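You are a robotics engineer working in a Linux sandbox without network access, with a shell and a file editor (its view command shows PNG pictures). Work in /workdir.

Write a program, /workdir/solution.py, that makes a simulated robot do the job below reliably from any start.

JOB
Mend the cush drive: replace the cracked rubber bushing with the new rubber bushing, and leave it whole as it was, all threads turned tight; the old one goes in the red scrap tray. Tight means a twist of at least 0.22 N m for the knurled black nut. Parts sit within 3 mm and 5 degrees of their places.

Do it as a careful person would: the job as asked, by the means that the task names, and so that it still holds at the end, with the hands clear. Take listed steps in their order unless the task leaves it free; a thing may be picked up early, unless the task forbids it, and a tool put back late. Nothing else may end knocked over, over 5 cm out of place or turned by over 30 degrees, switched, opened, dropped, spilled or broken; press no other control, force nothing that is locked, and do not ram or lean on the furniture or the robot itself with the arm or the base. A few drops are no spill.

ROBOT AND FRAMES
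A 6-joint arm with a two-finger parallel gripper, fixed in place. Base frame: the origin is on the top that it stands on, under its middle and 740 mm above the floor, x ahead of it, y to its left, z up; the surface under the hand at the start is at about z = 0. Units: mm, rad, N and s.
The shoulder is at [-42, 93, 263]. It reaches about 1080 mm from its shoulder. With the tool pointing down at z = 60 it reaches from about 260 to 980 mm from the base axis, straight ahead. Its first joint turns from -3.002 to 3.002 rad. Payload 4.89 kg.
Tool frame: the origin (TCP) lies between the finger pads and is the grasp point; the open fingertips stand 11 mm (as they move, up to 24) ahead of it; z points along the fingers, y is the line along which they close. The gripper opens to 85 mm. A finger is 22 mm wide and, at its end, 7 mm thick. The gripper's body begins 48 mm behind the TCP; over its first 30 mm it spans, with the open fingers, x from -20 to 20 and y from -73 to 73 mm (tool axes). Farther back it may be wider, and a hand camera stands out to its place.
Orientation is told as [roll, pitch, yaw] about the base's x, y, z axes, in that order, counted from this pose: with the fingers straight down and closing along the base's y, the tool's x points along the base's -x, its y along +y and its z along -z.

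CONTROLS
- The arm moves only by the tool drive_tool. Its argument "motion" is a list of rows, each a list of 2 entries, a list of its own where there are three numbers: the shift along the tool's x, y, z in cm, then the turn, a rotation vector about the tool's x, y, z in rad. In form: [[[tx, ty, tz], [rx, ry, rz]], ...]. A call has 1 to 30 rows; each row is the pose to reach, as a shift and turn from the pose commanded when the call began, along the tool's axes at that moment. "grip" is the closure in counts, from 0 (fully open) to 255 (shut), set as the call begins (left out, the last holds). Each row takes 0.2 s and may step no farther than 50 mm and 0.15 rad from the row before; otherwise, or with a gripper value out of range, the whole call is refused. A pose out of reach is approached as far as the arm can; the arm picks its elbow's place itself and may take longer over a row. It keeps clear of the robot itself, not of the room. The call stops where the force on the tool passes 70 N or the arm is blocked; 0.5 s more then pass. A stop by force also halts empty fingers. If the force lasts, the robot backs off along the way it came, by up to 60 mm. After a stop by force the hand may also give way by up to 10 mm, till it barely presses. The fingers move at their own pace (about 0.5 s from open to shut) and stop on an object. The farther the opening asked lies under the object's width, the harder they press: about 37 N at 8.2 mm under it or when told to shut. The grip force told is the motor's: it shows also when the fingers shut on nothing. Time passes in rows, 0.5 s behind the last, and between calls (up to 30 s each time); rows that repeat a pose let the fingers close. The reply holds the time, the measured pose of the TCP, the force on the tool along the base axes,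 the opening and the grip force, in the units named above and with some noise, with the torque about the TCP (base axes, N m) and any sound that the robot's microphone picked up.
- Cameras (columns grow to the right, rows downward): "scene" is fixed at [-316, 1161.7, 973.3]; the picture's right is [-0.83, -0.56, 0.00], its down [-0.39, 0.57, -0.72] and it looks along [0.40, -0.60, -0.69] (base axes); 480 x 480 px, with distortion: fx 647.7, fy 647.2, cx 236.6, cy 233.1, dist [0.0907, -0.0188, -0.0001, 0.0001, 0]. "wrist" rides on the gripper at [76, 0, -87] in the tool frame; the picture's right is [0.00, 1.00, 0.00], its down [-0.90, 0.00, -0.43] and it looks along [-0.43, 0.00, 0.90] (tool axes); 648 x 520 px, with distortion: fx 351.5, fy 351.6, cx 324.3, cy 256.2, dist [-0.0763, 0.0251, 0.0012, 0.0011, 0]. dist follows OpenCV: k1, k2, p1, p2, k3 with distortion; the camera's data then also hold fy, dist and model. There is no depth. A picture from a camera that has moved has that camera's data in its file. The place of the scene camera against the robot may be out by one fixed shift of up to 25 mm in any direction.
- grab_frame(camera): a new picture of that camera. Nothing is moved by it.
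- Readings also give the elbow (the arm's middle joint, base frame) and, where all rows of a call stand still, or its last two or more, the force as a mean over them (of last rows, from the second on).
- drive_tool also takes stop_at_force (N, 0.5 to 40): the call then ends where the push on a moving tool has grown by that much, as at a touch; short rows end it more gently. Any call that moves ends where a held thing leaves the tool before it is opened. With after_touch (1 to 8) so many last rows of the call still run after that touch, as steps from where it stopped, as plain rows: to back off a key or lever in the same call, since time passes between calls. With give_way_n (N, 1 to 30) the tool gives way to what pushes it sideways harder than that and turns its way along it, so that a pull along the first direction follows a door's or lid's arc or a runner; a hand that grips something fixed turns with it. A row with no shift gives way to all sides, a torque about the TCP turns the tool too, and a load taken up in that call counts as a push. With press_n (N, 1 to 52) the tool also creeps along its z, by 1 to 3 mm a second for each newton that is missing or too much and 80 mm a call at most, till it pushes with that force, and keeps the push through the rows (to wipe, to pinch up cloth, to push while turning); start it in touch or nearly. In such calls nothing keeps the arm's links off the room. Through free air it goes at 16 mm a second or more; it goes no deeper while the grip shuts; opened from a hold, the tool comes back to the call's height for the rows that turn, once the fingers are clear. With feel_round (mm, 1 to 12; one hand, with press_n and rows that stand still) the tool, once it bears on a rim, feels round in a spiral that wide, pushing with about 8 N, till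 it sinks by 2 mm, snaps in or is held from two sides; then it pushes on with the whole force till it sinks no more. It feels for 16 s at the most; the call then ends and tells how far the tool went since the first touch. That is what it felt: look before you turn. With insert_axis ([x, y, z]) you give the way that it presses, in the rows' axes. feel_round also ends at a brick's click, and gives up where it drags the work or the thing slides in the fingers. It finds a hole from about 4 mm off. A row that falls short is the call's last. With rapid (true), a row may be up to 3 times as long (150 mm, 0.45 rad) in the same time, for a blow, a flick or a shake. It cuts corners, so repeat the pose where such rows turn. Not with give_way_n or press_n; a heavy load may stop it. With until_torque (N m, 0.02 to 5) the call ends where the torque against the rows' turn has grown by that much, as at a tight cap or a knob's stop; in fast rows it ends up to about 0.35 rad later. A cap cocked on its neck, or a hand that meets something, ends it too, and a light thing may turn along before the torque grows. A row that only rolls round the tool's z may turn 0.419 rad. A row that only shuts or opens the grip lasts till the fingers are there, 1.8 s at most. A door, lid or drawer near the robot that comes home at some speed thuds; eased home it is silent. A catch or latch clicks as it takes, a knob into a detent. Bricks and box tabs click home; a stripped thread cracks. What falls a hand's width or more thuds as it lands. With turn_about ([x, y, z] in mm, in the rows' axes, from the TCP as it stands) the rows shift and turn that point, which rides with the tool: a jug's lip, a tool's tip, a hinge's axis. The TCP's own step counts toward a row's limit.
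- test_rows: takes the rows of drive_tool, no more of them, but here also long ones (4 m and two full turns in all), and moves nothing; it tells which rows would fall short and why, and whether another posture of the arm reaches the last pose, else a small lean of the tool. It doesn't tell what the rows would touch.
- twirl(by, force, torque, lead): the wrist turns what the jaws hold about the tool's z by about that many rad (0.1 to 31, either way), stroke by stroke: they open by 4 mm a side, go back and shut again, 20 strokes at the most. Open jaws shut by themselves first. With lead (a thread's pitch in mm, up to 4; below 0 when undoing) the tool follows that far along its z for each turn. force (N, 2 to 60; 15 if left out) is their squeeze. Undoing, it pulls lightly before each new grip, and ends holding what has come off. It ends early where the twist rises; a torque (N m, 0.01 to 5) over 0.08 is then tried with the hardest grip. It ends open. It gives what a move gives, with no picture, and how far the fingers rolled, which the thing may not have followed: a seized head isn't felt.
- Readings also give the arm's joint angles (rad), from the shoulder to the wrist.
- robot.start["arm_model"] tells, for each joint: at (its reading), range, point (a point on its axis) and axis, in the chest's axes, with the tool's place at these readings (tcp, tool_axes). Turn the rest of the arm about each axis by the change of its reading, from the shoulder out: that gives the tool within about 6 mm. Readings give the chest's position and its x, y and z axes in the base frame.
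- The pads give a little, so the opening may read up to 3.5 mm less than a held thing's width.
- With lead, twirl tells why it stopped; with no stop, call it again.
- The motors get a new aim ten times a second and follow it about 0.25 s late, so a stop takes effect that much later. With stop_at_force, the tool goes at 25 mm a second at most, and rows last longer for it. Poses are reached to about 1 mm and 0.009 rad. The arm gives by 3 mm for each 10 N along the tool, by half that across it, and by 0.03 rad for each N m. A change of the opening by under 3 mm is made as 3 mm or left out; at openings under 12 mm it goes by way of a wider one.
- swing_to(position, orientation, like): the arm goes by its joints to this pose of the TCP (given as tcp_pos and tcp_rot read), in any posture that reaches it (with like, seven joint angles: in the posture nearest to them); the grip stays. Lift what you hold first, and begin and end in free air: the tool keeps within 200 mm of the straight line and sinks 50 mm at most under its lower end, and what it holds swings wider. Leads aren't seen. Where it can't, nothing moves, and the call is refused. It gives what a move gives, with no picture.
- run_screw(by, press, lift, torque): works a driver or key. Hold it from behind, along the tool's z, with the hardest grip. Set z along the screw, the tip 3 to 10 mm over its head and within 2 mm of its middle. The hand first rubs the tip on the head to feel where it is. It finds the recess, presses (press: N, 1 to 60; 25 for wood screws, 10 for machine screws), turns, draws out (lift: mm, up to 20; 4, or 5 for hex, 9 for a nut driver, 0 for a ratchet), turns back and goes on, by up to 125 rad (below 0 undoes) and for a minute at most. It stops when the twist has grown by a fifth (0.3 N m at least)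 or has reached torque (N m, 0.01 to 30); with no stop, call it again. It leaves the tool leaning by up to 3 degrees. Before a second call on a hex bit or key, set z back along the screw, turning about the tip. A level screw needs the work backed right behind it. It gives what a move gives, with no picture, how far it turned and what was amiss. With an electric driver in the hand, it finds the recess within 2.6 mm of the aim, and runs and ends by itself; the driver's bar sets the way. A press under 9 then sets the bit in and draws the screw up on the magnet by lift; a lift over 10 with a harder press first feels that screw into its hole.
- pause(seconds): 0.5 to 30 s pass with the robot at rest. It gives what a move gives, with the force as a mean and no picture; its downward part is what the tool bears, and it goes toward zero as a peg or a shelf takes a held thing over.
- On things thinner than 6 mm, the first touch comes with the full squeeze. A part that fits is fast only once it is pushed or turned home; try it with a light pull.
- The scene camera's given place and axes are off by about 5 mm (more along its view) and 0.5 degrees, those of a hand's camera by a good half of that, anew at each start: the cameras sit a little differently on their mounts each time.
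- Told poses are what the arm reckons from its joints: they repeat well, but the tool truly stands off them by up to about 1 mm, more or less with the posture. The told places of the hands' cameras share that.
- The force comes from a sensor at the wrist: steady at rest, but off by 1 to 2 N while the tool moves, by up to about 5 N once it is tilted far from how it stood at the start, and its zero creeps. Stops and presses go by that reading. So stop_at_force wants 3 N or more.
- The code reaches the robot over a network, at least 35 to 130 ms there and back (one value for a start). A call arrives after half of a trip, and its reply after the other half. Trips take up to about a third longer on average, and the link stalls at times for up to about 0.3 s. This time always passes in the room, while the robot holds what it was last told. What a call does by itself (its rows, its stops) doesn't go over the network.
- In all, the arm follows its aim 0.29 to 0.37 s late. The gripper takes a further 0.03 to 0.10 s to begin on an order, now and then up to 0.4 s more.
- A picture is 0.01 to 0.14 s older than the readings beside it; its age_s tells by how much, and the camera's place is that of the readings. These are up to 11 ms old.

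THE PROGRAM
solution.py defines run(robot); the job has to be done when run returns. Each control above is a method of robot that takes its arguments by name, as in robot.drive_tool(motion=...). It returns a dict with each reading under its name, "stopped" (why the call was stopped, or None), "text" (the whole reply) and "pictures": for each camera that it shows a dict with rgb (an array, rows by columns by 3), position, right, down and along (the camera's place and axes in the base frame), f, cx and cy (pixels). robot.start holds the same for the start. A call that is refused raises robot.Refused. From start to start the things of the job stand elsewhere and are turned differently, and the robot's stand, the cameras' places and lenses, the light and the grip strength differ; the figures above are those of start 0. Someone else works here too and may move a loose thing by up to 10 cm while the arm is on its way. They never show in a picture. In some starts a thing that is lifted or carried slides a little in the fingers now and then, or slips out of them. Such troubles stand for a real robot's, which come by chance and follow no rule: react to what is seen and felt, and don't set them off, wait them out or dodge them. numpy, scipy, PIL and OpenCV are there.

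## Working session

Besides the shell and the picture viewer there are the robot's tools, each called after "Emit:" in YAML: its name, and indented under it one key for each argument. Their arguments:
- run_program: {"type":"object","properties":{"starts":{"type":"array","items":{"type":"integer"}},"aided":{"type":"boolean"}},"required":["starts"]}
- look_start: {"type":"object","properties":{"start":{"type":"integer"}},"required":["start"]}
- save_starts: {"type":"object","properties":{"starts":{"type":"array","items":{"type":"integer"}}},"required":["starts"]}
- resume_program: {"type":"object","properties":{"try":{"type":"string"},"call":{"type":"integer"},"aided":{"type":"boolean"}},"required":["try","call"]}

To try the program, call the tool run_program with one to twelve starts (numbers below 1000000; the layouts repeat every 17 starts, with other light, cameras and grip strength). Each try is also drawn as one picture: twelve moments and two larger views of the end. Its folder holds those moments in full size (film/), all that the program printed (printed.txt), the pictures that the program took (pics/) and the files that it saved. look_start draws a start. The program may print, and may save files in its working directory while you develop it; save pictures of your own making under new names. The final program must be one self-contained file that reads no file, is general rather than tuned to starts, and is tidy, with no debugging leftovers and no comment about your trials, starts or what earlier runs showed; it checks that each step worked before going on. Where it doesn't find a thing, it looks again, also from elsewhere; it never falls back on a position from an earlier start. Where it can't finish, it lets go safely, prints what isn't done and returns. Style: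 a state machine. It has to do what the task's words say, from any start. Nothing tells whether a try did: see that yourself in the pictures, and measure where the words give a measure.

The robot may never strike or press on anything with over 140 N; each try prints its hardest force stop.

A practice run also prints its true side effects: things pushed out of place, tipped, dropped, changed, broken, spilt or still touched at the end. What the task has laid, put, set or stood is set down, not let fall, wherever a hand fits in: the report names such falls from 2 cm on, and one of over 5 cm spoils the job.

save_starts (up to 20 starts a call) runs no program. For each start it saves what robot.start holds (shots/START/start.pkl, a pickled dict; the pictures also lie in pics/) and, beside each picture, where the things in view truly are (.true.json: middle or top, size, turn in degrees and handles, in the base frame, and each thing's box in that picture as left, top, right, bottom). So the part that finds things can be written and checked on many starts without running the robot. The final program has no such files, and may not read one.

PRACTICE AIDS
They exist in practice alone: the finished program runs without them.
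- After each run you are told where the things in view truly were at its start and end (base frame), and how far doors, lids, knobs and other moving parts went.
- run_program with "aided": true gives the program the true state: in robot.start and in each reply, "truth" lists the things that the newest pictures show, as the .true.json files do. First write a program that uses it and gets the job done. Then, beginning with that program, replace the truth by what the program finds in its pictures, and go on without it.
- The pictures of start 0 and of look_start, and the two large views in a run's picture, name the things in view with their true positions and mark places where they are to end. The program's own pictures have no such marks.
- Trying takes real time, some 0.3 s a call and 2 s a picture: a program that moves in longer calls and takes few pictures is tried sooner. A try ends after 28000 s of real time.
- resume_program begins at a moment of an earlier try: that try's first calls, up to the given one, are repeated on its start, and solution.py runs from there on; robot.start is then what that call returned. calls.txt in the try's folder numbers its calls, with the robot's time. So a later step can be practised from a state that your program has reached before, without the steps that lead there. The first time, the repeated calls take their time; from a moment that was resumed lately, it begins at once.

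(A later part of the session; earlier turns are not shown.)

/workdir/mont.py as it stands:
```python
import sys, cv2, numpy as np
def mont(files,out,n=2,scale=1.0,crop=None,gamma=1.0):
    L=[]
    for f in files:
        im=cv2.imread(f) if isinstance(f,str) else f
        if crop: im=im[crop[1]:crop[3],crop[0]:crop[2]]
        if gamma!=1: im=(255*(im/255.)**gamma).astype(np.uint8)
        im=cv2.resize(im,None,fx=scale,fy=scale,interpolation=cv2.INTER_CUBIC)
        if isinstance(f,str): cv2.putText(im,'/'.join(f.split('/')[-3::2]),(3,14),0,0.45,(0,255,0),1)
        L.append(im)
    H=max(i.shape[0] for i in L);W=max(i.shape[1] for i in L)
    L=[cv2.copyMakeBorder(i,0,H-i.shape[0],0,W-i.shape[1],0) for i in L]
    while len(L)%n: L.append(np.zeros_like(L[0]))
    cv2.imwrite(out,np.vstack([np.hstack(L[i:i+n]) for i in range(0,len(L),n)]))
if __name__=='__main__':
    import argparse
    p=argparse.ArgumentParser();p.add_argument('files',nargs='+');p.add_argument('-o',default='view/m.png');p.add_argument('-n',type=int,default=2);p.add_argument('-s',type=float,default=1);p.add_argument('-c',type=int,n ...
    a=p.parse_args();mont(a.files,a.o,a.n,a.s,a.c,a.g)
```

```bash
cd /workdir && cat src/e_job.py src/z_tail.py; cat dev.py mk.py
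```

```text
# ---------------------------------------------------------------------------------------------------- the job

class Place(Enum):
    DRIVE = 'in the drive'
    BENCH = 'on the bench'
    TRAY = 'in the scrap tray'
    HAND = 'in the hand'


class State(Enum):
    FIND_DRIVE = auto()
    TRUE_CAMERA = auto()
    SURVEY = auto()
    NEXT_MOVE = auto()
    FIND_CRACKED = auto()
    UNSCREW = auto()
    TAKE_OUT = auto()
    SEARCH = auto()
    PICK_UP = auto()
    PARK = auto()
    SCRAP = auto()
    FIT = auto()
    SCREW_ON = auto()
    TIGHTEN = auto()
    RECOVER = auto()
    FINISH = auto()
    GIVE_UP = auto()
    DONE = auto()


@dataclass(eq=False)
class Part:
    name: str
    shape: Shape
    place: Place
    xy: np.ndarray = None      # where it was last seen or set down
    yaw: float = 0.0
    spot: np.ndarray = None    # its place to wait on the bench

    @property
    def opening(self):
        return self.shape.width + 12


class Job:
    def __init__(self, robot):
        self.robot = robot
        self.arm = Arm(robot)
        self.nut = Part('nut', NUT, Place.DRIVE)
        self.collar = Part('collar', COLLAR, Place.DRIVE)
        self.carrier = Part('sprocket carrier', CARRIER, Place.DRIVE)
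        self.cracked = Part('cracked bushing', BUSHING, Place.DRIVE)
        self.new = Part('new bushing', BUSHING, Place.BENCH)
        self.parts = [self.nut, self.collar, self.carrier, self.cracked, self.new]
        self.moves = [(self.nut, Place.BENCH), (self.collar, Place.BENCH), (self.carrier, Place.BENCH),
                      (self.cracked, Place.TRAY), (self.new, Place.DRIVE), (self.carrier, Place.DRIVE),
                      (self.collar, Place.DRIVE), (self.nut, Place.DRIVE)]
        self.axle = self.drive_yaw = self.pocket = self.tray = self.bench = None
        self.survey_views = []
        self.hang = 0.0            # how far the held part's foot is under the TCP
        self.held_yaw = 0.0        # the held part's yaw less the tool's
        self.troubles = Counter()

    def run(self, state=State.FIND_DRIVE):
        while state is not State.DONE:
            try:
                state = getattr(self, state.name.lower())()
            except (Trouble, self.robot.Refused) as trouble:
                print(f'{state.name}: {trouble}')
                self.troubles[len(self.moves)] += 1
                if state is State.GIVE_UP:
                    state = State.DONE
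                elif self.bench is None or self.troubles[len(self.moves)] > 5:
                    state = State.GIVE_UP
                else:
                    state = State.RECOVER

    # What the states share

    @property
    def part(self):
        return self.moves[0][0]

    @property
    def passing(self):
        """The TCP's height at which the hand and its load clear the drive."""
        return PASSING_HEIGHT + max(FINGERTIPS, self.hang if self.arm.held_width else 0)

    def go(self, xy, z, yaw):
        near = distance(self.arm.position[:2], xy) < 15 and abs(wrap(yaw - self.arm.yaw)) < 0.3
        self.arm.go(xy, z, yaw, 0 if near else self.passing)

    def seat(self, part):
        return self.pocket if part.shape is BUSHING else self.axle

    def taken(self):
        """The round places on the bench that the other parts take up or are going to."""
        others = [part for part in self.parts if part is not self.part]
        standing = [(part.xy, part.shape.radius + 5) for part in others
                    if part.place is Place.BENCH and part.xy is not None]
        return standing + [(part.spot, part.shape.radius + 5) for part in others
                           if part.place is Place.DRIVE and part.spot is not None]

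    def easiest(self, xy, yaws):
        """Of several yaws, the one within the wrist's range that takes the least turning."""
        wrists = np.array([self.arm.wrist_for(xy, yaw) for yaw in yaws])
        return yaws[np.argmin(abs(wrists - self.arm.wrist) + 10 * (abs(wrists) > self.arm.wrist_range - 0.35))]

    def seat_yaw(self, part):
        """The tool's yaw for taking a part out of the drive or putting it in."""
        if part.shape is BUSHING:
            inward = self.axle - self.pocket
            return np.arctan2(inward[1], inward[0])
        if part is self.carrier:
            if part.place is Place.HAND:
                return self.easiest(self.axle, self.drive_yaw - self.held_yaw + np.pi * np.arange(2))
            return self.easiest(self.axle, self.drive_yaw + QUARTER * np.arange(4))
        return self.arm.yaw_for(self.axle, -STROKE / 2) if part is self.nut else self.arm.yaw

    def bench_yaw(self, part, xy, yaws):
        """Of several yaws for the hand at a place on the bench, the easiest among those with the most room."""
        room = [self.bench.hand_room(xy, yaw, part.opening, self.taken()) for yaw in yaws]
        room = np.array([np.minimum(gaps, 25).sum() + np.minimum(gaps.min(), 25) for gaps in room])
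        room -= 1000 * (abs(np.array([self.arm.wrist_for(xy, yaw) for yaw in yaws])) > self.arm.wrist_range - 0.2)
        return self.easiest(xy, yaws[room > room.max() - 4])

    def grasp(self, part, xy, foot, yaw):
        """From above, lowers the open fingers round a part and shuts them."""
        shape, arm = part.shape, self.arm
        above = at_height(xy, foot + shape.height + FINGERTIPS + 6)
        arm.move(above, turn=wrap(yaw - arm.yaw))
        if arm.feel(arm.position[2] - foot - shape.grip, 7) and arm.position[2] > foot + shape.grip + 2.5:
            raise Trouble(f'the fingers met something on their way to the {part.name}')
        if not arm.shut_on(shape.width):
            raise Trouble(f'the fingers missed the {part.name}')
        self.hang, self.held_yaw = arm.position[2] - foot, part.yaw - arm.yaw

    def set_down(self, part, xy, yaw, floor):
        """Lowers the held part till it stands, lets go and rises."""
        arm = self.arm
        self.go(xy, floor + self.hang + 45, yaw)
        touched = arm.feel(51, 4, gently=12)
        if not touched or arm.position[2] - self.hang > floor + 14:
            raise Trouble(f'the {part.name} did not come to stand where it should')
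        part.xy, part.yaw = arm.position[:2], arm.yaw + self.held_yaw
        arm.open_to(part.opening)
        arm.rise_to(self.passing)

    def free_spot(self, part):
        """Picks a place on the bench for the part and makes sure, from above, that it is still free."""
        radius = max(part.shape.radius, 28)
        for _ in range(4):
            if part.spot is None:
                part.spot = self.bench.best_spot(radius, self.taken(), self.arm.reaches)
            self.go(part.spot, 240, self.arm.yaw)
            view = self.arm.look()
            view.last_row -= 45 * (part.place is Place.HAND)
            self.bench.update(view)
            if self.bench.lookup(self.bench.room(self.taken()), part.spot)[0] > radius + 8:
                return
            part.spot = None
        raise Trouble(f'no place was found to set the {part.name} down')

    def sightings(self, view, part, centre, reach):
        """Places on the bench where the view shows the part, leaving out those of the other parts."""
        if part is self.carrier:
            places = sprocket_places(view, centre, reach, 0)
        else:
            places = small_parts(view, part.shape, centre, reach)
        return [xy for xy in places if self.bench.may_hold_part(xy) and self.arm.reaches(xy)
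                and (self.tray is None or distance(xy, self.tray) > 60)]

    def miss_in_view(self, view, part, xy, foot):
        """How far the part seems to lie from where it should, or None if it does not show there."""
        seen, share = match_edges(view, part.shape, at_height(xy, foot), 9)
        return seen[:2] - xy if share > 0.45 else None

    def pull_test(self):
        """Whether the thread holds the nut against a light pull."""
        self.arm.roll(0, hold=2)
        resting = self.arm.force[2]
        self.arm.roll(0, 2.0, hold=3)
        holds = self.arm.force[2] < resting - 2.0
        self.arm.roll(0, -2.0)
        return holds

    def stroke(self, direction, **options):
        """Takes a new grip on the nut and turns it through the wrist's whole range, following its lead."""
        arm = self.arm
        arm.open_to(self.nut.opening, roll=-direction * STROKE / 2 - arm.wrist)
        if not arm.shut_on(NUT.width):
            raise Trouble('the fingers missed the nut')
        return arm.roll(direction * STROKE, -direction * PITCH * STROKE / TURN, **options)

    # The states

    def find_drive(self):
        """Goes above what looks like the sprocket. If nothing does, the hand feels its way to other viewpoints."""
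        arm = self.arm
        home, bearing = arm.position[:2], np.arctan2(*(arm.position[:2] - arm.pivot)[::-1])
        vantages = [home] + [arm.pivot + 480 * heading(bearing + side) for side in (0, 0.7, -0.7)]
        for vantage in [None] + vantages:
            if vantage is None:
                views = [View(self.robot.start['pictures']['scene'])]
            else:
                arm.rise_to(500)
                arm.move(at_height(vantage, 500), stop_at_force=8)
                views = [arm.look(), View(self.robot.grab_frame(camera='scene')['pictures']['scene'])]
            guesses = [xy for view in views for xy in sprocket_places(view, (0, 0), 900, CARRIER.seat, 5)]
            for guess in filter(arm.reaches, guesses):
                arm.go(guess, SURVEY_HEIGHT, arm.yaw)
                view = arm.look()
                for xy in sprocket_places(view, guess, 60, CARRIER.seat, 2):
                    pose = carrier_pose(view, xy, CARRIER.seat)
                    if pose:
                        (self.axle, self.drive_yaw), self.survey_views = pose, [view]
                        return State.TRUE_CAMERA
        raise Trouble('the drive was not found')

    def true_camera(self):
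        arm = self.arm
        high = [wrap(arm.wrist + third) for third in (TURN / 3, -TURN / 3)]
        poses = [(SURVEY_HEIGHT, wrist) for wrist in sorted(high, reverse=True)]
        poses += [(215, wrist) for wrist in (-2.1, 0.0, 2.1)]
        spare = [(250, 1.0), (250, -1.0), (250, -2.8)]
        views, above = list(self.survey_views), self.axle
        for z, wrist in poses + spare:
            arm.go(above, z, arm.yaw_for(above, wrist))
            views.append(arm.look())
            if len(views) <= len(poses):
                continue
            for _ in range(2):
                sightings = []
                for view in views:
                    view.remount(arm.camera_error)
                    for xy in sprocket_places(view, self.axle, 20, CARRIER.seat, 2)[:1]:
                        for bolt in find_bolts(view, xy, CARRIER.seat)[1].values():
                            index = distance(bolt_places(xy, self.drive_yaw), bolt[:2]).argmin()
                            sightings.append((view, index, view.project(bolt)))
                arm.camera_error, self.axle, self.drive_yaw, miss = true_camera(sightings, self.axle, self.drive_yaw)
            if len(sightings) >= 14 and miss < 0.7:
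                self.survey_views = [view.remount(arm.camera_error) for view in views]
                return State.SURVEY
        raise Trouble('the pictures of the drive do not agree with each other')

    def survey(self):
        """Maps the bench, and notes the tray, the new bushing and a place for the carrier."""
        self.bench = Bench(self.axle, self.survey_views)
        self.tray = find_tray(self.survey_views, self.axle, 450)
        seen = [xy for view in self.survey_views for xy in self.sightings(view, self.new, self.axle, 400)]
        if seen:
            self.new.xy = max(seen, key=lambda xy: np.sum(distance(seen, xy) < 6))
        self.survey_views = []
        self.carrier.yaw = self.drive_yaw
        self.carrier.spot = self.bench.best_spot(CARRIER.radius, self.taken(), self.arm.reaches)
        return State.NEXT_MOVE

    def next_move(self):
        if not self.moves:
            return State.FINISH
        part, goal = self.moves[0]
        if part.place is goal:
            self.moves.pop(0)
            return State.NEXT_MOVE
        if part.place is Place.HAND:
            return {Place.BENCH: State.PARK, Place.TRAY: State.SCRAP, Place.DRIVE: State.FIT}[goal]
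        if part.place is not Place.DRIVE:
            return State.SEARCH if part.xy is None else State.PICK_UP
        if part is self.cracked and self.pocket is None:
            return State.FIND_CRACKED
        return State.UNSCREW if part is self.nut else State.TAKE_OUT

    def find_cracked(self):
        """Picks out the bushing whose rubber has gone brown."""
        pockets = bolt_places(self.axle, self.drive_yaw)
        yaws = self.drive_yaw + QUARTER * np.arange(4)
        warmth = []
        for z in (240, 215, 260):
            yaw = self.easiest(self.axle, yaws)
            yaws = yaws[yaws != yaw]
            self.go(self.axle, z, yaw)
            view = self.arm.look()
            warmth.append([face_tone(view, BUSHING, at_height(xy, BUSHING.seat))[0] for xy in pockets])
            second, first = np.sort(np.mean(warmth, 0))[-2:]
            if first > second + 0.2:
                break
        if first < second + 0.08:
            raise Trouble('none of the bushings looks cracked')
        self.pocket = pockets[np.mean(warmth, 0).argmax()]
        return State.NEXT_MOVE

    def unscrew(self):
        arm, nut = self.arm, self.nut
        arm.open_to(nut.opening)
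        self.go(self.axle, self.passing, arm.yaw_for(self.axle, STROKE / 2))
        self.grasp(nut, self.axle, NUT.seat, arm.yaw)
        arm.roll(-STROKE, PITCH * STROKE / TURN)
        for strokes in range(2, 16):
            self.stroke(-1)
            if strokes >= 7 and not self.pull_test():
                nut.place = Place.HAND
                if arm.feel(-(AXLE_TOP + 4 + self.hang - arm.position[2]), 12):
                    raise Trouble('the nut hangs on the axle')
                return State.NEXT_MOVE
        raise Trouble('the nut does not come off')

    def take_out(self):
        arm, part = self.arm, self.part
        if part is self.carrier:
            self.free_spot(part)
        arm.open_to(part.opening - 2 * (part.shape is BUSHING))
        self.go(self.seat(part), self.passing, self.seat_yaw(part))
        self.grasp(part, self.seat(part), part.shape.seat, arm.yaw)
        part.place = Place.HAND
        if arm.feel(part.shape.seat - part.shape.entry - 3, 40):
            raise Trouble(f'the {part.name} sticks')
        return State.NEXT_MOVE

    def search(self):
        """Looks for the part from above its last place and then from all round the drive."""
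        arm, part = self.arm, self.part
        around = self.axle + 150 * heading(QUARTER * np.arange(4))
        vantages = [(part.xy, 250)] * (part.xy is not None) + [(xy, SURVEY_HEIGHT) for xy in (self.axle, *around)]
        for xy, z in vantages:
            for _ in range(2):
                self.go(xy, z, self.easiest(xy, arm.yaw + np.array([2.1, -2.1])))
                seen = self.sightings(arm.look(), part, xy, 400)
                if seen:
                    part.xy = seen[0]
                    return State.PICK_UP
        raise Trouble(f'the {part.name} was not found')

    def pick_up(self):
        arm, part = self.arm, self.part
        carrier = part is self.carrier
        arm.open_to(part.opening + 2)
        for _ in range(4):
            yaw = self.bench_yaw(part, part.xy, part.yaw + QUARTER * np.arange(4) if carrier
                                 else np.linspace(0, TURN, 16, endpoint=False))
            self.go(part.xy, part.shape.height + (135 if carrier else 85), yaw)
            view = arm.look()
            seen = self.sightings(view, part, part.xy, 125)
            if not seen:
                return State.SEARCH
            xy, turned = min(seen, key=lambda place: distance(place, part.xy)), 0.0
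            if carrier:
                pose = carrier_pose(view, xy, 0)
                if pose:
                    xy, turned = pose[0], wrap(pose[1] - part.yaw, QUARTER)
                else:
                    turned = None
            moved, part.xy = distance(xy, part.xy), xy
            if turned is not None:
                part.yaw += turned
                if moved < 8 and abs(turned) < 0.15:
                    self.grasp(part, xy, 0, yaw + turned)
                    part.place = Place.HAND
                    return State.NEXT_MOVE
        raise Trouble(f'the {part.name} could not be made out')

    def park(self):
        part = self.part
        if part is not self.carrier:
            self.free_spot(part)
        yaw = self.bench_yaw(part, part.spot, self.arm.yaw + np.linspace(0, TURN, 16, endpoint=False))
        self.set_down(part, part.spot, yaw, 0)
        part.place = Place.BENCH
        return State.NEXT_MOVE

    def scrap(self):
        arm, part = self.arm, self.part
        vantages = [xy for xy in (self.tray, self.axle, *(self.axle + 150 * heading(QUARTER * np.arange(4))))
                    if xy is not None]
        for index, xy in enumerate(vantages):
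            self.go(xy, SURVEY_HEIGHT if index else 260, arm.yaw)
            found = find_tray([arm.look()], xy, 400)
            if found is not None:
                self.tray = found
                self.set_down(part, found, arm.yaw, 4)
                part.place = Place.TRAY
                return State.NEXT_MOVE
        raise Trouble('the scrap tray was not found')

    def fit(self):
        """Sets the held part over its seat and lowers it till it is home."""
        arm, part = self.arm, self.part
        shape, seat = part.shape, self.seat(part)
        self.go(seat, shape.entry + self.hang + 16, self.seat_yaw(part))
        offset = self.miss_in_view(arm.look(), part, arm.position[:2], arm.position[2] - self.hang)
        if offset is None:
            offset = np.zeros(2)
        aim = seat - offset
        turn = wrap(self.drive_yaw - self.held_yaw - arm.yaw, QUARTER) if part is self.carrier else 0.0
        arm.move(at_height(aim, shape.entry + self.hang + 6), turn=turn)
        home = AXLE_TOP - 3.5 if part is self.nut else shape.seat + 2
        for attempt in range(4):
            if attempt:
                arm.roll(0, hold=2, press_n=12, feel_round=4)
            gap = arm.position[2] - self.hang - (home - 2)
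            arm.feel(gap + 6, 6 + 4 * (part is self.carrier), gently=12)
            if arm.position[2] - self.hang < home:
                break
        else:
            raise Trouble(f'the {part.name} does not go home')
        if part is self.nut:
            return State.SCREW_ON
        arm.open_to(part.opening - 2 * (shape is BUSHING))
        arm.rise_to(self.passing + 25)
        part.place, part.spot = Place.DRIVE, None
        miss = self.miss_in_view(arm.look(), part, seat, shape.seat)
        print('seat check', miss)
        return State.NEXT_MOVE

    def screw_on(self):
        arm = self.arm
        arm.roll(STROKE, press_n=5)
        for _ in range(4):
            arm.roll(0, 1.5)
            if self.pull_test():
                break
            arm.open_to(self.nut.opening, roll=-STROKE / 2 - arm.wrist)
            arm.shut_on(NUT.width)
            arm.roll(STROKE, press_n=6)
        else:
            raise Trouble('the nut does not take the thread')
        for _ in range(12):
            if self.stroke(1, until_torque=0.12):
                return State.TIGHTEN
        raise Trouble('the nut does not come down to its seat')

    def tighten(self):
        arm = self.arm
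        if arm.wrist > 1.5:
            arm.open_to(self.nut.opening, roll=-1.6)
            arm.shut_on(NUT.width)
        twist = []
        for _ in range(16):
            arm.roll(0.04, hold=1)
            twist.append(arm.reply['torque'][2])
            if twist[-1] >= TIGHTEN_TO:
                break
        print('twist', twist)
        arm.open_to(self.nut.opening)
        self.nut.place = Place.DRIVE
        return State.NEXT_MOVE

    def recover(self):
        return State.GIVE_UP

    def finish(self):
        self.arm.rise_to(215)
        print('nut check', self.miss_in_view(self.arm.look(), self.nut, self.axle, NUT.seat))
        self.arm.rise_to(SURVEY_HEIGHT)
        print('The cush drive is mended.')
        return State.DONE

    def give_up(self):
        for part, goal in self.moves:
            print(f'Not done: the {part.name} is not {goal.value}.')
        self.arm.rise_to(SURVEY_HEIGHT)
        return State.DONE


def run(robot):
    Job(robot).run()


# ======== development wrapper ========
import json as _json, pickle as _pickle, base64 as _b64, zlib as _zlib, time as _time, traceback as _tb
np.set_printoptions(precision=1, suppress=True, linewidth=200)
_STOP_AT = None
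_RESUME = None
#CONFIG
_NAMES = {'nut': 'knurled black nut', 'collar': 'axle collar', 'sprocket carrier': 'gold sprocket carrier',
          'cracked bushing': 'cracked rubber bushing', 'new bushing': 'new rubber bushing'}


class _Spy:
    def __init__(s, robot):
        s.r = robot; s.start = robot.start; s.Refused = robot.Refused; s.n = _RESUME[0] if _RESUME else 0
        s.job = None; s.state = ''; s.last = robot.start; s.log = open('log.jsonl', 'w')

    def __getattr__(s, name):
        def call(**kw):
            s.n += 1
            r = getattr(s.r, name)(**kw)
            if name == 'grab_frame':
                T = r.get('truth', [])
                j = s.job
                s.log.write(_json.dumps(dict(n=s.n, state=s.state, part=j.moves[0][0].name if j.moves else '', cam=kw['camera'],
                    tcp=list(s.last['tcp_pos']), rot=list(s.last['tcp_rot']), width=s.last['width'], err=list(j.arm.camera_error),
                    off=list(j.arm.camera_offset), hang=j.hang, axle=None if j.axle is None else list(j.axle), yaw=j.drive_yaw, truth=T), default=float) + '\n')
                s.log.flush()
                me = [t for t in T if j.moves and t['name'] == _NAMES[j.moves[0][0].name]]
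                print(f'  {s.n} PIC', *[(t['centre'], t['yaw'], t['tilt']) for t in me])
            else:
                s.last = r
                extra = [l[:230] for l in r['text'].split('\n') if not l.startswith(('chest', 'elbow', 'joint', 'clock', 'tcp_', 'contact_f', 'mean f', 'torque', 'width', 'finger_f', 'stopped in row', 'stops so far'))]
                st = r['stopped']
                st = '' if not st else 'TOUCH' if 'changed by as much' in st else 'TORQUE' if 'torque grew' in st else st
                o = {k: v for k, v in kw.items() if k != 'motion'}
                print(f"  {s.n} t{r['clock']} {len(kw.get('motion', []))}r {o or ''} p{r['tcp_pos']} r{r['tcp_rot']} q{r['joint angles'][-1]:.1f} F{r.get('mean force', r['contact_force'])} T{r['torque'][2]} w{r['width']} {st} {extra or ''}".replace(', ', ','))
            return r
        return call


def run(robot):
    spy = _Spy(robot)
    if _RESUME:
        job = Job.__new__(Job); job.__dict__, armdict, state = _load(_RESUME[1])
        job.robot = spy; job.arm = Arm.__new__(Arm); job.arm.__dict__ = armdict; job.arm.robot = spy
        if 'tcp_pos' in robot.start: job.arm.reply = robot.start
        spy.last = job.arm.reply
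        for k, v in Job(_Fake(spy)).__dict__.items() if False else (): job.__dict__.setdefault(k, v)
    else:
        job = Job(spy); state = State.FIND_DRIVE
    spy.job = job
    for st in State:
        name = st.name.lower()
        if hasattr(job, name):
            def wrapped(f=getattr(job, name), st=st):
                if st is not State.NEXT_MOVE:
                    spy.state = st.name
                    print(f'== {st.name} {job.moves[0][0].name if job.moves else ""} (after call {spy.n})')
                    try: open(f'state_{spy.n}.txt', 'w').write(_dump(job, st))
                    except Exception as e: print('no dump', e)
                    if _STOP_AT and st.name == _STOP_AT: return State.DONE
                out = f()
                if st is State.SURVEY:
                    print('axle', job.axle.round(2).tolist(), 'yaw', round(np.degrees(job.drive_yaw), 2), 'cam', job.arm.camera_error[:3], job.arm.camera_error[3:] * 1000, 'tray', job.tray, 'new', job.new.xy, 'spot', job.carrier.spot)
                return out
            setattr(job, name, wrapped)
    try:
        job.run(state)
    except Exception:
        print(_tb.format_exc())


def _dump(job, st):
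    def enc(v):
        if isinstance(v, Part): return ('P', job.parts.index(v))
        if isinstance(v, Place): return ('L', v.name)
        if isinstance(v, Bench): return ('B', {k: x for k, x in v.__dict__.items() if k != 'places'})
        if isinstance(v, (list, tuple)): return ('l' if isinstance(v, list) else 't', [enc(x) for x in v])
        if isinstance(v, View): return ('v', None)
        return ('v', v)
    parts = [{k: (x.name if isinstance(x, Place) else [NUT, COLLAR, CARRIER, BUSHING].index(x) if isinstance(x, Shape) else x) for k, x in p.__dict__.items()} for p in job.parts]
    d = {k: enc(v) for k, v in job.__dict__.items() if k not in ('robot', 'arm') and not callable(v)}
    if job.bench is not None:
        d['bench'][1]['from_large'] = np.clip(job.bench.from_large, -100, 400).round().astype(np.int16)
    arm = {k: v for k, v in job.arm.__dict__.items() if k != 'robot'}
    arm['reply'] = {k: v for k, v in arm['reply'].items() if k not in ('pictures', 'truth')}
    return _b64.b64encode(_zlib.compress(_pickle.dumps((parts, d, arm, st.name)))).decode()


def _load(text):
    parts, d, arm, st = _pickle.loads(_zlib.decompress(_b64.b64decode(text)))
    P = []
    for p in parts:
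        q = Part(p['name'], [NUT, COLLAR, CARRIER, BUSHING][p['shape']], Place[p['place']])
        q.__dict__.update({k: v for k, v in p.items() if k not in ('shape', 'place')}); P.append(q)
    def dec(e):
        k, v = e
        if k == 'P': return P[v]
        if k == 'L': return Place[v]
        if k == 'B':
            b = Bench.__new__(Bench); b.__dict__.update(v); b.places = grid(b.drive, (len(b.bare) // 2) * b.STEP, b.STEP); return b
        if k in 'lt': return (list if k == 'l' else tuple)(dec(x) for x in v)
        return v
    return {k: dec(v) for k, v in d.items()}, arm, State[st]
"""mk.py [final] | [stop=STATE] [resume=runs/xxx:call] [patch=file]"""
import sys, glob
src=''.join(open(f).read() for f in sorted(glob.glob('/workdir/src/*.py')))
a=dict(x.split('=') if '=' in x else (x,1) for x in sys.argv[1:])
if 'final' not in a:
    cfg=''
    if 'stop' in a: cfg+=f"_STOP_AT = {a['stop']!r}\n"
    if 'resume' in a:
        r,c=a['resume'].split(':'); f=glob.glob(f'/workdir/runs/{r}*/**/state_{c}.txt',recursive=True)[0]
        cfg+=f"_RESUME = ({c}, {open(f).read()!r})\n"
    src+=open('/workdir/dev.py').read().replace('#CONFIG\n',cfg)
    if 'patch' in a: src+='\n'+open(a['patch']).read()
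compile(src,'s','exec'); open('/workdir/solution.py','w').write(src); print(len(src.split('\n')),'lines')
```

```bash
cd /workdir && ls runs; ls runs/016*/ runs/016*/* | head -40; sed -n '110,215p' runs/016*/printed.txt 2>/dev/null | cut -c1-220 || true; cat tv.py
```

```text
002_start0
003_start0
004_start0
005_start0
006_start0
007_start0
008_start0
009_start0
010_start0
013_start0
014_start1
014_start14
014_start5
014_start8
015_start0
016_start5
runs/016_start5/calls.txt
runs/016_start5/film.png
runs/016_start5/log.jsonl
runs/016_start5/printed.txt
runs/016_start5/solution.py
runs/016_start5/state_0.txt
runs/016_start5/state_101.txt
runs/016_start5/state_114.txt
runs/016_start5/state_121.txt
runs/016_start5/state_129.txt
runs/016_start5/state_135.txt
runs/016_start5/state_14.txt
runs/016_start5/state_143.txt
runs/016_start5/state_146.txt
runs/016_start5/state_149.txt
runs/016_start5/state_155.txt
runs/016_start5/state_161.txt
runs/016_start5/state_187.txt
runs/016_start5/state_190.txt
runs/016_start5/state_3.txt
runs/016_start5/state_43.txt
runs/016_start5/state_50.txt
runs/016_start5/state_56.txt
runs/016_start5/state_63.txt
runs/016_start5/state_72.txt
runs/016_start5/state_77.txt
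runs/016_start5/state_80.txt
runs/016_start5/state_87.txt
runs/016_start5/state_94.txt

runs/016_start5/:
calls.txt
film
film.png
log.jsonl
pics
printed.txt
solution.py
state_0.txt
state_101.txt
  96 t176.6 5r  p[808.6,-158.8,183.8] r[-0.003,0.002,0.387] q-0.8 F[-0.3,-0.2,-0.1] T-0.02 w42.3  
  97 t179.7 12r  p[461.3,-138.9,116.9] r[-0.002,0.002,0.382] q-1.0 F[0.2,0.1,0.4] T0.01 w42.3  
  98 PIC ([463.0, -139.0, 16.0], -42.0, 0)
  99 t181.8 3r  p[462.5,-137.8,61.8] r[-0.002,0.002,0.391] q-1.0 F[0.1,0.0,0.2] T0.0 w42.3  
  100 t183.4 1r {'stop_at_force': 7} p[462.9,-137.9,45.5] r[-0.002,0.002,0.391] q-1.0 F[0.1,0.1,0.4] T0.0 w42.3  
  101 t184.7 2r {'grip': 255} p[462.8,-137.9,45.7] r[-0.002,0.0,0.392] q-1.0 F[-0.33,0.39,2.25] T0.02 w28.1  
== FIT new bushing (after call 101)
  102 t186.4 5r  p[462.7,-138.2,205.8] r[-0.002,0.002,0.391] q-1.0 F[0.2,0.2,-0.7] T0.0 w28.1  
  103 t188.2 5r  p[462.8,-138.1,205.7] r[0.0,0.002,2.255] q-2.9 F[0.2,0.1,-0.7] T0.01 w28.1  
  104 t190.5 8r  p[630.3,-174.6,126.4] r[0.0,0.0,2.351] q-2.9 F[-0.1,-0.3,0.2] T0.01 w28.1  
  105 PIC ([630.0, -175.0, 97.0], 70.0, 0)
  106 t191.8 2r  p[631.0,-175.4,116.8] r[0.0,0.0,2.351] q-2.9 F[-0.1,0.0,0.4] T0.01 w28.1  
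  107 t193.1 7r {'stop_at_force': 6} p[631.5,-175.4,109.4] r[0.0,-0.001,2.351] q-2.9 F[-0.9,0.6,1.2] T0.0 w27.5 TOUCH 
  108 t198.7 3r {'press_n': 12,'feel_round': 4} p[627.5,-171.9,101.8] r[-0.002,-0.007,2.347] q-2.9 F[-1.35,1.71,8.59] T-0.03 w27.5 stopped in row 3: it sank and bears again,or is held from two sides; the commanded pose i
  109 t199.7 7r {'stop_at_force': 6} p[627.6,-171.9,101.7] r[-0.002,-0.007,2.347] q-2.9 F[0.7,-0.5,1.5] T-0.03 w27.5 TOUCH 
  110 t205.3 3r {'press_n': 12,'feel_round': 4} p[630.4,-175.4,89.3] r[0.009,0.002,2.356] q-2.9 F[-0.73,-0.49,7.04] T0.02 w27.5 stopped in row 3: it sank and bears again,or is held from two sides; the commanded pose is n
  111 t206.8 3r {'stop_at_force': 6} p[630.4,-175.4,89.3] r[0.009,0.002,2.356] q-2.9 F[0.1,0.4,1.2] T0.01 w27.5 TOUCH 
  112 t208.1 2r {'grip': 143} p[630.4,-175.4,89.3] r[0.009,0.002,2.356] q-2.9 F[-0.06,0.45,0.52] T0.01 w37.6  
  113 t209.7 4r  p[630.9,-174.4,208.8] r[0.009,0.003,2.356] q-2.9 F[0.7,0.0,0.1] T-0.01 w37.6  
  114 PIC ([630.0, -175.0, 61.0], 64.0, 0)
seat check [-0.1 -0.3]
== PICK_UP sprocket carrier (after call 114)
  115 t211.2 2r {'grip': 81} p[630.9,-174.4,208.8] r[0.009,0.002,2.356] q-2.9 F[0.35,0.12,0.07] T-0.01 w58.8  
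  116 t212.3 2r  p[630.7,-174.4,208.6] r[0.005,0.009,1.569] q-2.1 F[0.0,0.1,0.1] T0.01 w58.8  
  117 t215.0 10r  p[379.4,-32.5,176.5] r[0.0,0.004,1.571] q-2.1 F[0.4,-0.2,0.4] T0.03 w58.8  
  118 PIC ([380.0, -32.0, 21.0], 0.0, 0)
  119 t216.7 4r  p[379.9,-32.6,71.6] r[0.0,0.004,1.571] q-2.1 F[0.5,0.4,0.5] T0.01 w58.8  
  120 t218.1 1r {'stop_at_force': 7} p[379.8,-32.3,56.8] r[0.0,0.004,1.571] q-2.1 F[0.2,0.1,0.8] T0.01 w58.8  
  121 t219.3 2r {'grip': 255} p[379.6,-32.2,56.8] r[0.0,0.004,1.571] q-2.1 F[0.03,0.14,1.49] T0.0 w44.0  
== FIT sprocket carrier (after call 121)
  122 t221.1 5r  p[379.5,-32.5,216.9] r[0.0,-0.002,1.571] q-2.1 F[-0.3,0.0,-5.5] T0.02 w44.0  
  123 t223.6 9r  p[600.0,-145.0,186.5] r[0.0,-0.002,1.571] q-2.1 F[0.5,0.4,-4.8] T0.01 w44.0  
  124 PIC ([600.0, -145.0, 151.0], 0.0, 0)
  125 t224.8 2r  p[600.2,-146.4,176.6] r[0.0,0.0,1.571] q-2.1 F[0.0,0.2,-3.7] T0.01 w44.0  
  126 t229.1 8r {'stop_at_force': 10} p[600.2,-145.4,113.7] r[0.0,0.0,1.571] q-2.1 F[-0.1,0.8,-1.8] T0.03 w44.0 TOUCH 
  127 t230.4 2r {'grip': 87} p[600.2,-145.4,113.7] r[0.0,0.0,1.571] q-2.1 F[0.02,0.58,0.11] T0.01 w56.8  
  128 t231.7 3r  p[600.4,-146.2,209.3] r[0.0,0.0,1.571] q-2.1 F[0.4,0.1,-0.2] T0.0 w56.8  
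  129 PIC ([600.0, -145.0, 78.0], 0.0, 0)
seat check [-0.3 -0.4]
== PICK_UP collar (after call 129)
  130 t233.3 2r {'grip': 135} p[600.5,-146.3,209.2] r[0.0,0.0,1.571] q-2.1 F[0.09,0.17,-0.02] T0.0 w39.6  
  131 t235.8 9r  p[599.4,-296.6,103.0] r[0.0,0.0,1.178] q-1.9 F[0.4,0.5,0.9] T0.02 w39.6  
  132 PIC ([599.0, -297.0, 9.0], 0.0, 0)
  133 t237.4 3r  p[599.6,-296.8,47.4] r[0.0,0.0,1.18] q-1.9 F[0.2,0.1,0.3] T0.0 w39.6  
  134 t239.0 1r {'stop_at_force': 7} p[599.9,-296.6,26.9] r[0.0,0.0,1.18] q-1.9 F[-0.3,0.2,0.6] T0.0 w39.6  
  135 t240.3 2r {'grip': 255} p[599.9,-296.6,26.9] r[0.0,0.0,1.18] q-1.9 F[0.16,0.11,0.59] T0.0 w25.7  
== FIT collar (after call 135)
  136 t242.0 5r  p[599.2,-296.9,187.1] r[0.0,0.0,1.18] q-1.9 F[-0.2,-0.1,-0.5] T0.0 w25.7  
  137 t244.2 7r  p[600.5,-145.0,179.0] r[-0.002,0.0,1.18] q-1.7 F[0.1,0.1,-0.3] T0.01 w25.7  
  138 PIC ([600.0, -145.0, 161.0], 0.0, 0)
  139 t245.4 2r  p[600.1,-144.8,168.6] r[0.0,0.0,1.18] q-1.7 F[-0.2,0.0,-0.5] T0.02 w25.7  
  140 t248.7 7r {'stop_at_force': 6} p[600.2,-144.7,125.7] r[0.0,0.0,1.18] q-1.7 F[0.1,0.3,1.1] T0.0 w25.7 TOUCH 
  141 t250.0 2r {'grip': 141} p[600.2,-144.7,125.6] r[0.0,0.0,1.18] q-1.7 F[0.12,0.31,0.73] T0.0 w37.6  
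  142 t251.3 3r  p[600.0,-144.6,209.1] r[0.0,0.0,1.18] q-1.7 F[0.4,0.2,-0.5] T-0.02 w37.6  
  143 PIC ([600.0, -145.0, 108.0], 0.0, 0)
seat check None
== PICK_UP nut (after call 143)
  144 t252.8 2r {'grip': 113} p[600.0,-144.6,209.0] r[0.0,0.0,1.18] q-1.7 F[0.33,0.22,-0.3] T-0.02 w47.6  
  145 t255.3 9r  p[447.4,-228.6,98.2] r[0.002,-0.002,0.787] q-1.6 F[0.1,0.3,0.9] T0.01 w47.6  
  146 PIC ([448.0, -229.0, 7.0], 51.0, 0)
== SEARCH nut (after call 146)
  147 t257.6 5r  p[447.3,-228.4,250.5] r[0.002,-0.002,0.787] q-1.6 F[0.1,0.2,0.1] T0.0 w47.6  
  148 t259.7 7r  p[447.5,-228.6,250.0] r[0.0,-0.001,-1.316] q0.5 F[0.0,0.2,0.0] T0.01 w47.6  
  149 PIC ([448.0, -229.0, 7.0], 51.0, 0)
== PICK_UP nut (after call 149)
  150 t261.9 2r {'grip': 113} p[447.6,-228.7,250.1] r[0.0,-0.002,-1.314] q0.5 F[0.16,0.3,0.07] T0.01 w47.6  
  151 t263.8 5r  p[447.7,-228.9,98.8] r[0.0,-0.002,-1.176] q0.3 F[-0.3,0.6,0.3] T0.02 w47.6  
  152 PIC ([448.0, -229.0, 7.0], 51.0, 0)
  153 t266.1 3r  p[447.6,-229.1,43.7] r[0.0,-0.002,-1.178] q0.3 F[-0.3,0.2,0.9] T0.01 w47.6  
  154 t267.5 1r {'stop_at_force': 7} p[447.6,-229.0,25.7] r[0.0,-0.002,-1.178] q0.3 F[0.1,0.4,0.7] T0.03 w47.6  
  155 t269.4 2r {'grip': 255} p[447.5,-229.0,25.8] r[0.0,-0.002,-1.178] q0.3 F[-0.06,0.44,0.84] T0.01 w34.0  
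== FIT nut (after call 155)
  156 t271.2 5r  p[447.9,-229.0,186.0] r[0.0,-0.002,-1.178] q0.3 F[0.0,0.3,-0.7] T-0.01 w34.0  
  157 t273.5 8r  p[448.1,-229.2,186.4] r[0.004,-0.004,2.069] q-2.9 F[0.0,0.1,-0.7] T0.0 w34.0  
  158 t275.6 7r  p[600.4,-145.4,178.1] r[0.002,-0.003,2.292] q-2.8 F[0.3,0.4,-0.4] T0.01 w34.0  
  159 PIC ([600.0, -145.0, 160.0], -110.0, 0)
  160 t276.9 2r  p[601.7,-146.1,167.8] r[0.002,-0.003,2.292] q-2.8 F[-0.1,0.1,0.3] T0.01 w34.0  
  161 t278.8 7r {'stop_at_force': 6} p[601.0,-145.9,155.7] r[0.002,-0.003,2.292] q-2.8 F[0.1,0.4,-0.2] T-0.01 w34.0 TOUCH 
== SCREW_ON nut (after call 161)
  162 t282.7 14r {'press_n': 5} p[600.4,-145.2,150.1] r[-0.007,0.0,2.972] q2.8 F[-6.6,5.0,4.7] T0.05 w34.0  
  163 t283.6 1r  p[600.4,-145.2,150.1] r[-0.007,0.0,2.972] q2.8 F[-5.1,4.2,0.1] T0.05 w34.0  
  164 t284.9 3r  p[600.4,-145.2,150.1] r[-0.007,0.0,2.972] q2.8 F[-5.06,4.3,-0.18] T0.05 w34.0  
  165 t286.4 4r  p[600.4,-145.2,150.1] r[-0.007,0.0,2.972] q2.8 F[-3.72,3.59,-5.03] T0.04 w34.0  
  166 t287.4 1r  p[600.4,-145.2,150.1] r[-0.007,0.0,2.972] q2.8 F[-5.1,4.2,-0.2] T0.04 w34.0  
  167 t291.7 15r {'grip': 119} p[601.6,-146.2,150.5] r[0.0,-0.003,2.304] q-2.8 F[0.1,0.6,0.2] T0.01 w44.9  
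  168 t293.0 2r {'grip': 255} p[601.6,-146.5,150.8] r[0.002,-0.003,2.298] q-2.8 F[-0.2,0.3,0.66] T-0.01 w33.7  
  169 t297.7 14r {'until_torque': 0.12} p[600.6,-144.8,149.5] r[-0.004,0.0,2.974] q2.8 F[-2.6,5.8,1.5] T0.04 w32.8  
  170 t302.0 15r {'grip': 119} p[601.4,-146.6,149.6] r[0.002,0.0,2.306] q-2.8 F[0.4,0.4,0.4] T0.0 w45.2  
  171 t303.4 2r {'grip': 255} p[601.6,-146.4,149.9] r[0.0,0.0,2.304] q-2.8 F[0.13,0.4,0.33] T-0.01 w33.7  
  172 t308.4 14r {'until_torque': 0.12} p[600.9,-145.1,148.6] r[-0.005,0.0,2.983] q2.8 F[-2.9,6.2,1.5] T0.04 w33.2  
  173 t312.8 15r {'grip': 119} p[601.2,-146.5,148.0] r[0.002,-0.002,2.293] q-2.8 F[0.2,0.8,0.3] T0.01 w45.2  
  174 t314.7 2r {'grip': 255} p[601.3,-146.3,148.1] r[0.0,-0.002,2.293] q-2.8 F[0.31,0.24,0.41] T0.02 w34.0  
  175 t318.6 14r {'until_torque': 0.12} p[601.7,-145.0,146.5] r[-0.004,0.002,2.974] q2.8 F[1.7,4.5,0.1] T0.03 w34.0  
  176 t322.9 15r {'grip': 119} p[601.5,-146.2,146.7] r[-0.002,0.001,2.304] q-2.8 F[-0.2,0.7,0.2] T-0.01 w44.9  
  177 t324.2 2r {'grip': 255} p[601.5,-146.3,146.9] r[-0.003,0.004,2.3] q-2.8 F[-0.09,0.61,0.31] T0.01 w34.0  
  178 t329.1 14r {'until_torque': 0.12} p[599.6,-145.1,145.6] r[-0.005,-0.002,2.979] q2.8 F[-5.2,4.3,2.0] T0.04 w32.8  
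  179 t333.5 15r {'grip': 119} p[601.5,-146.3,145.4] r[0.0,-0.002,2.3] q-2.8 F[-0.2,-0.2,0.4] T0.01 w45.2  
  180 t334.8 2r {'grip': 255} p[601.5,-146.3,145.5] r[0.0,-0.002,2.3] q-2.8 F[0.06,0.09,0.35] T0.01 w33.7  
  181 t339.5 14r {'until_torque': 0.12} p[600.6,-145.2,144.0] r[-0.008,-0.002,2.979] q2.8 F[-3.4,6.1,1.2] T0.04 w33.2  
  182 t343.8 15r {'grip': 119} p[601.2,-146.3,144.1] r[0.0,-0.002,2.297] q-2.8 F[0.1,0.1,-0.1] T0.02 w45.2  
  183 t345.2 2r {'grip': 255} p[601.4,-146.2,144.3] r[-0.002,-0.002,2.295] q-2.8 F[0.34,0.11,-0.22] T0.02 w34.0  
  184 t349.1 14r {'until_torque': 0.12} p[601.8,-145.0,142.5] r[-0.005,0.002,2.977] q2.8 F[-0.6,3.5,0.1] T0.05 w34.0  
  185 t353.5 15r {'grip': 119} p[601.3,-146.5,143.1] r[0.0,-0.003,2.299] q-2.8 F[-0.3,0.4,0.1] T0.01 w44.9  
  186 t354.8 2r {'grip': 255} p[601.3,-146.4,143.5] r[0.0,-0.003,2.299] q-2.8 F[0.01,0.18,0.89] T0.03 w34.0  
  187 t355.9 14r {'until_torque': 0.12} p[600.7,-147.3,142.8] r[0.001,-0.002,1.883] q-2.4 F[1.2,0.2,0.3] T-0.52 w32.8 TORQUE 
== TIGHTEN nut (after call 187)
"""offline helpers"""
import json, glob, pickle, numpy as np, cv2, os
np.set_printoptions(precision=2,suppress=True,linewidth=170)
_src=''.join(open(f).read() for f in sorted(glob.glob('/workdir/src/[a-y]_*.py')))
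exec(compile(_src,'main','exec'))
def loadpic(path):
    path=path.replace('.png','')
    d=json.load(open(path+'.json')); d['rgb']=cv2.imread(path+'.png')[:,:,::-1].copy(); return d
def truth(s):
    return {t['name']:t for f in ('scene','wrist') for t in json.load(open(f'/workdir/shots/{s}/pics/000_{f}.true.json'))['things']}
def classes(v):
    im=np.zeros(v.rgb.shape,np.float32)
    for k,c in (('wood',(60,90,130)),('red',(0,0,255)),('gold',(0,220,255)),('plain',(255,255,255))):
        im+=getattr(v,k)[...,None]*np.array(c,np.float32)
    return np.clip(im,0,255).astype(np.uint8)
from mont import mont
SH={'nut':NUT,'collar':COLLAR,'sprocket carrier':CARRIER,'cracked bushing':BUSHING,'new bushing':BUSHING,'':NUT}
NAMES = {'nut': 'knurled black nut', 'collar': 'axle collar', 'sprocket carrier': 'gold sprocket carrier','cracked bushing': 'cracked rubber bushing', 'new bushing': 'new rubber bushing','':'knurled black nut'}
def runlog(r):
    d=glob.glob(f'/workdir/runs/{r}*')[0] if not os.path.isdir(r) else r
    L=[json.loads(l) for l in open(d+'/log.jsonl')]
    F=[f for f in sorted(glob.glob(d+'/pics/*.png')) if not os.path.basename(f).startswith('000')][-len(L):]
    for l,f in zip(L,F): l['file']=f
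    for l in L: l['dir']=d; l['T']={t['name']:t for t in l['truth']}
    return {l['n']:l for l in L}
def getview(l,err=None):
    pic=loadpic(l['file'])
    tcp=np.array(l['tcp']); v=View(pic,tcp+View(pic).axes@np.array(l['off']))
    v.last_row=v.project(tcp+tool_axes(*l['rot'])@[13,0,FINGERTIPS])[1]
    return v.remount(np.array(l['err'] if err is None else err))
def over(v,shape,feet,half=55,s=4,g=.7):
    c=v.project(feet[0]+[0,0,shape.height/2 if shape is not CARRIER else 42]).round().astype(int); im=cv2.copyMakeBorder(v.rgb[...,::-1],200,200,200,200,0)
    im=im[c[1]+200-half:c[1]+200+half,c[0]+200-half:c[0]+200+half]; im=cv2.resize((255*(im/255.)**g).astype(np.uint8),None,fx=s,fy=s,interpolation=cv2.INTER_CUBIC)
    for foot,col in zip(feet,((0,255,0),(0,0,255),(255,0,0))):
        for e,o in [(e,OUTWARD) for e in shape.edges]:
            for u in (v.project(foot+e.radius*o+[0,0,e.height])-c+half+.5)*s-.5: cv2.circle(im,(int(round(u[0])),int(round(u[1]))),1,col,-1)
    return im

def radii(v,sh,foot):
    out=[]
    for e in sh.edges:
        r=np.arange(e.radius-2,e.radius+2,.1); p=np.array([v.sample(v.channels[e.channel],foot+x*OUTWARD+[0,0,e.height])[0] for x in r])
        d=e.sign*(p[4:]-p[:-4]); out.append(round(float(np.median(r[2:-2][d.argmax(0)])),2))
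    return out
```

```bash
cd /workdir && sed -n '215,240p' runs/016*/printed.txt | cut -c1-220; sed -n '15,60p' runs/016*/printed.txt | cut -c1-150; tail -12 runs/016*/calls.txt | cut -c1-200
```

```text
== TIGHTEN nut (after call 187)
  188 t357.1 2r  p[600.7,-147.3,142.9] r[0.002,-0.002,1.869] q-2.4 F[-0.3,0.1,-0.2] T0.31 w32.8  
  189 t358.1 2r  p[600.6,-147.3,142.9] r[0.001,-0.002,1.834] q-2.3 F[-0.9,-0.3,0.2] T0.46 w32.8  
twist [0.31, 0.46]
  190 t359.5 2r {'grip': 119} p[600.6,-147.3,142.9] r[0.002,-0.002,1.819] q-2.3 F[-0.26,-0.1,0.04] T0.0 w45.2  
== FINISH  (after call 190)
  191 t360.8 3r  p[600.8,-147.3,215.6] r[0.002,-0.002,1.819] q-2.3 F[-0.2,-0.3,-0.3] T-0.01 w45.2  
  192 PIC
nut check None
  193 t362.4 4r  p[601.5,-147.0,340.9] r[0.002,-0.002,1.819] q-2.3 F[0.1,0.2,-0.4] T0.0 w45.2  
The cush drive is mended.
  13 t17.2 7r  p[595.6,-145.7,214.6] r[0.002,0.0,-2.609] q2.1 F[-0.2,0.2,0.1] T0.02 w85.2  
  14 PIC ([600.0, -145.0, 124.0], 0.0, 0)
== SURVEY nut (after call 14)
axle [600.02, -145.08] yaw 0.06 cam [-0.5  1.4 -2.6] [-9.5  2.4  0.6] tray [ 811.5 -160.1] new [ 461.8 -138.9] spot [380.  -33.1]
== UNSCREW nut (after call 14)
  15 t24.2 2r {'grip': 119} p[595.7,-145.7,214.6] r[0.002,0.0,-2.607] q2.1 F[-0.15,0.08,0.28] T0.02 w45.2  
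  16 t25.3 2r  p[595.7,-145.8,214.6] r[0.002,0.0,2.974] q2.8 F[-0.3,-0.3,0.4] T0.0 w45.2  
  17 t26.4 2r  p[599.9,-145.0,183.5] r[0.002,0.0,2.978] q2.8 F[-0.2,0.3,0.4] T0.01 w45.2  
  18 t27.7 2r  p[599.2,-144.9,161.4] r[0.002,0.0,2.978] q2.8 F[0.1,0.1,0.4] T0.02 w45.2  
  19 t29.2 1r {'stop_at_force': 7} p[599.7,-145.2,141.5] r[0.002,0.0,2.978] q2.8 F[0.3,0.0,0.1] T0.02 w45.2  
  20 t31.1 2r {'grip': 255} p[599.7,-144.9,141.6] r[0.0,0.0,2.978] q2.8 F[0.02,0.07,0.43] T0.01 w33.7  
  21 t34.6 14r  p[600.2,-144.7,143.1] r[0.0,-0.004,2.292] q-2.8 F[-0.1,0.0,0.4] T-0.02 w33.7  
  22 t38.5 15r {'grip': 119} p[600.3,-144.8,142.8] r[-0.005,0.002,2.983] q2.8 F[0.1,0.0,0.2] T0.02 w45.6  
  23 t40.0 2r {'grip': 255} p[600.3,-144.9,143.0] r[-0.003,0.002,2.985] q2.8 F[-0.44,-0.03,0.43] T-0.01 w34.0  
  24 t43.5 14r  p[600.2,-144.7,144.3] r[0.0,0.002,2.299] q-2.8 F[0.0,-0.2,0.1] T-0.02 w34.0  
  25 t47.4 15r {'grip': 119} p[600.3,-144.9,144.0] r[-0.003,0.004,2.974] q2.8 F[-0.3,0.3,0.0] T0.0 w46.1  
  26 t48.7 2r {'grip': 255} p[600.3,-144.8,144.2] r[-0.003,0.004,2.977] q2.8 F[-0.04,0.36,0.58] T-0.03 w33.7  
  27 t52.2 14r  p[600.2,-145.0,145.3] r[0.0,0.004,2.295] q-2.8 F[0.1,0.3,-0.1] T-0.03 w33.2  
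  28 t56.2 15r {'grip': 119} p[600.2,-145.0,144.9] r[0.0,0.0,2.977] q2.8 F[0.0,-0.1,0.1] T0.0 w45.2  
  29 t57.7 2r {'grip': 255} p[600.2,-144.9,145.6] r[0.0,0.0,2.981] q2.8 F[0.34,-0.04,0.27] T0.0 w33.2  
  30 t61.2 14r  p[600.2,-145.0,147.0] r[0.002,0.0,2.299] q-2.8 F[0.4,-0.2,0.2] T-0.04 w33.2  
  31 t65.2 15r {'grip': 119} p[600.2,-145.0,146.6] r[0.002,0.004,2.977] q2.8 F[0.6,-0.3,0.1] T0.0 w45.2  
  32 t66.5 2r {'grip': 255} p[600.2,-144.9,146.7] r[0.002,0.0,2.979] q2.8 F[0.56,-0.11,0.1] T-0.03 w34.0  
  33 t70.0 14r  p[600.2,-145.2,148.0] r[0.002,0.0,2.3] q-2.8 F[-0.1,-0.3,0.0] T-0.04 w34.0  
  34 t73.9 15r {'grip': 119} p[600.1,-145.1,148.5] r[-0.003,-0.004,2.976] q2.8 F[0.1,-0.1,0.0] T0.02 w46.1  
  35 t75.2 2r {'grip': 255} p[600.2,-145.0,148.6] r[0.0,0.0,2.979] q2.8 F[-0.12,0.0,0.34] T0.01 w33.7  
  36 t78.8 14r  p[600.1,-144.9,149.8] r[0.0,0.0,2.299] q-2.8 F[-0.2,0.5,2.8] T-0.03 w33.7  
  37 t82.6 15r {'grip': 119} p[599.9,-144.5,149.2] r[0.0,0.0,2.974] q2.8 F[0.3,0.4,-0.2] T0.0 w45.6  
  38 t83.9 2r {'grip': 255} p[599.8,-144.6,149.2] r[-0.002,0.0,2.972] q2.8 F[0.07,0.07,0.43] T0.01 w32.8  
  39 t87.4 14r  p[600.2,-145.0,151.0] r[0.0,0.0,2.292] q-2.8 F[0.0,-0.1,-0.7] T0.01 w32.8  
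  40 t88.8 3r  p[600.3,-145.0,151.0] r[0.0,0.0,2.289] q-2.8 F[0.1,0.17,-0.65] T0.02 w32.8  
  41 t90.2 4r  p[600.2,-144.7,152.6] r[0.0,0.0,2.289] q-2.8 F[0.07,-0.07,-0.72] T0.0 w32.8  
  42 t91.2 1r  p[600.4,-144.7,150.4] r[0.0,0.0,2.289] q-2.8 F[0.3,0.2,-0.5] T0.0 w32.8  
  43 t92.4 1r {'stop_at_force': 12} p[599.8,-144.7,164.4] r[0.0,0.0,2.289] q-2.8 F[-0.1,-0.3,-0.7] T0.0 w32.8  
== PARK nut (after call 43)
  44 t93.8 3r  p[599.6,-144.6,239.4] r[0.0,0.0,2.289] q-2.8 F[-0.3,-0.4,-0.6] T0.0 w32.8  
  45 t95.5 5r  p[447.5,-229.2,238.9] r[-0.002,0.0,2.071] q-2.9 F[0.2,0.2,-0.4] T0.0 w32.8  
  46 PIC ([448.0, -229.0, 222.0], 73.0, 0)
  47 t98.0 8r  p[447.9,-228.1,69.1] r[-0.004,0.0,1.679] q-2.5 F[0.2,-0.2,0.0] T0.02 w32.8  
  48 t101.2 7r {'stop_at_force': 4} p[447.5,-228.6,24.2] r[-0.004,0.0,1.679] q-2.5 F[0.3,0.1,0.9] T0.02 w32.8 TOUCH 
  49 t102.5 2r {'grip': 119} p[447.5,-228.5,24.2] r[-0.004,0.0,1.679] q-2.5 F[0.22,-0.11,0.64] T0.02 w44.9  
  50 t104.2 5r  p[447.6,-228.2,184.2] r[-0.004,0.002,1.679] q-2.5 F[0.2,0.2,0.2] T0.0 w44.9  
== TAKE_OUT collar (after call 50)
  51 t105.5 2r {'grip': 141} p[447.6,-228.2,184.1] r[-0.004,0.0,1.679] q-2.5 F[0.2,0.06,-0.23] T-0.01 w38.1  
  52 t107.2 5r  p[600.2,-145.0,183.8] r[-0.002,0.0,1.681] q-2.2 F[-1.0,0.1,0.7] T0.0 w38.1  
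  53 t108.4 2r  p[599.7,-145.0,146.6] r[-0.004,0.0,1.679] q-2.2 F[-0.3,-0.6,0.2] T0.0 w38.1  
182 343.8 s drive_tool
183 345.2 s drive_tool
184 349.1 s drive_tool
185 353.5 s drive_tool
186 354.8 s drive_tool
187 355.9 s drive_tool
188 357.1 s drive_tool
189 358.1 s drive_tool
190 359.5 s drive_tool
191 360.8 s drive_tool
192 360.9 s grab_frame
193 362.4 s drive_tool
```

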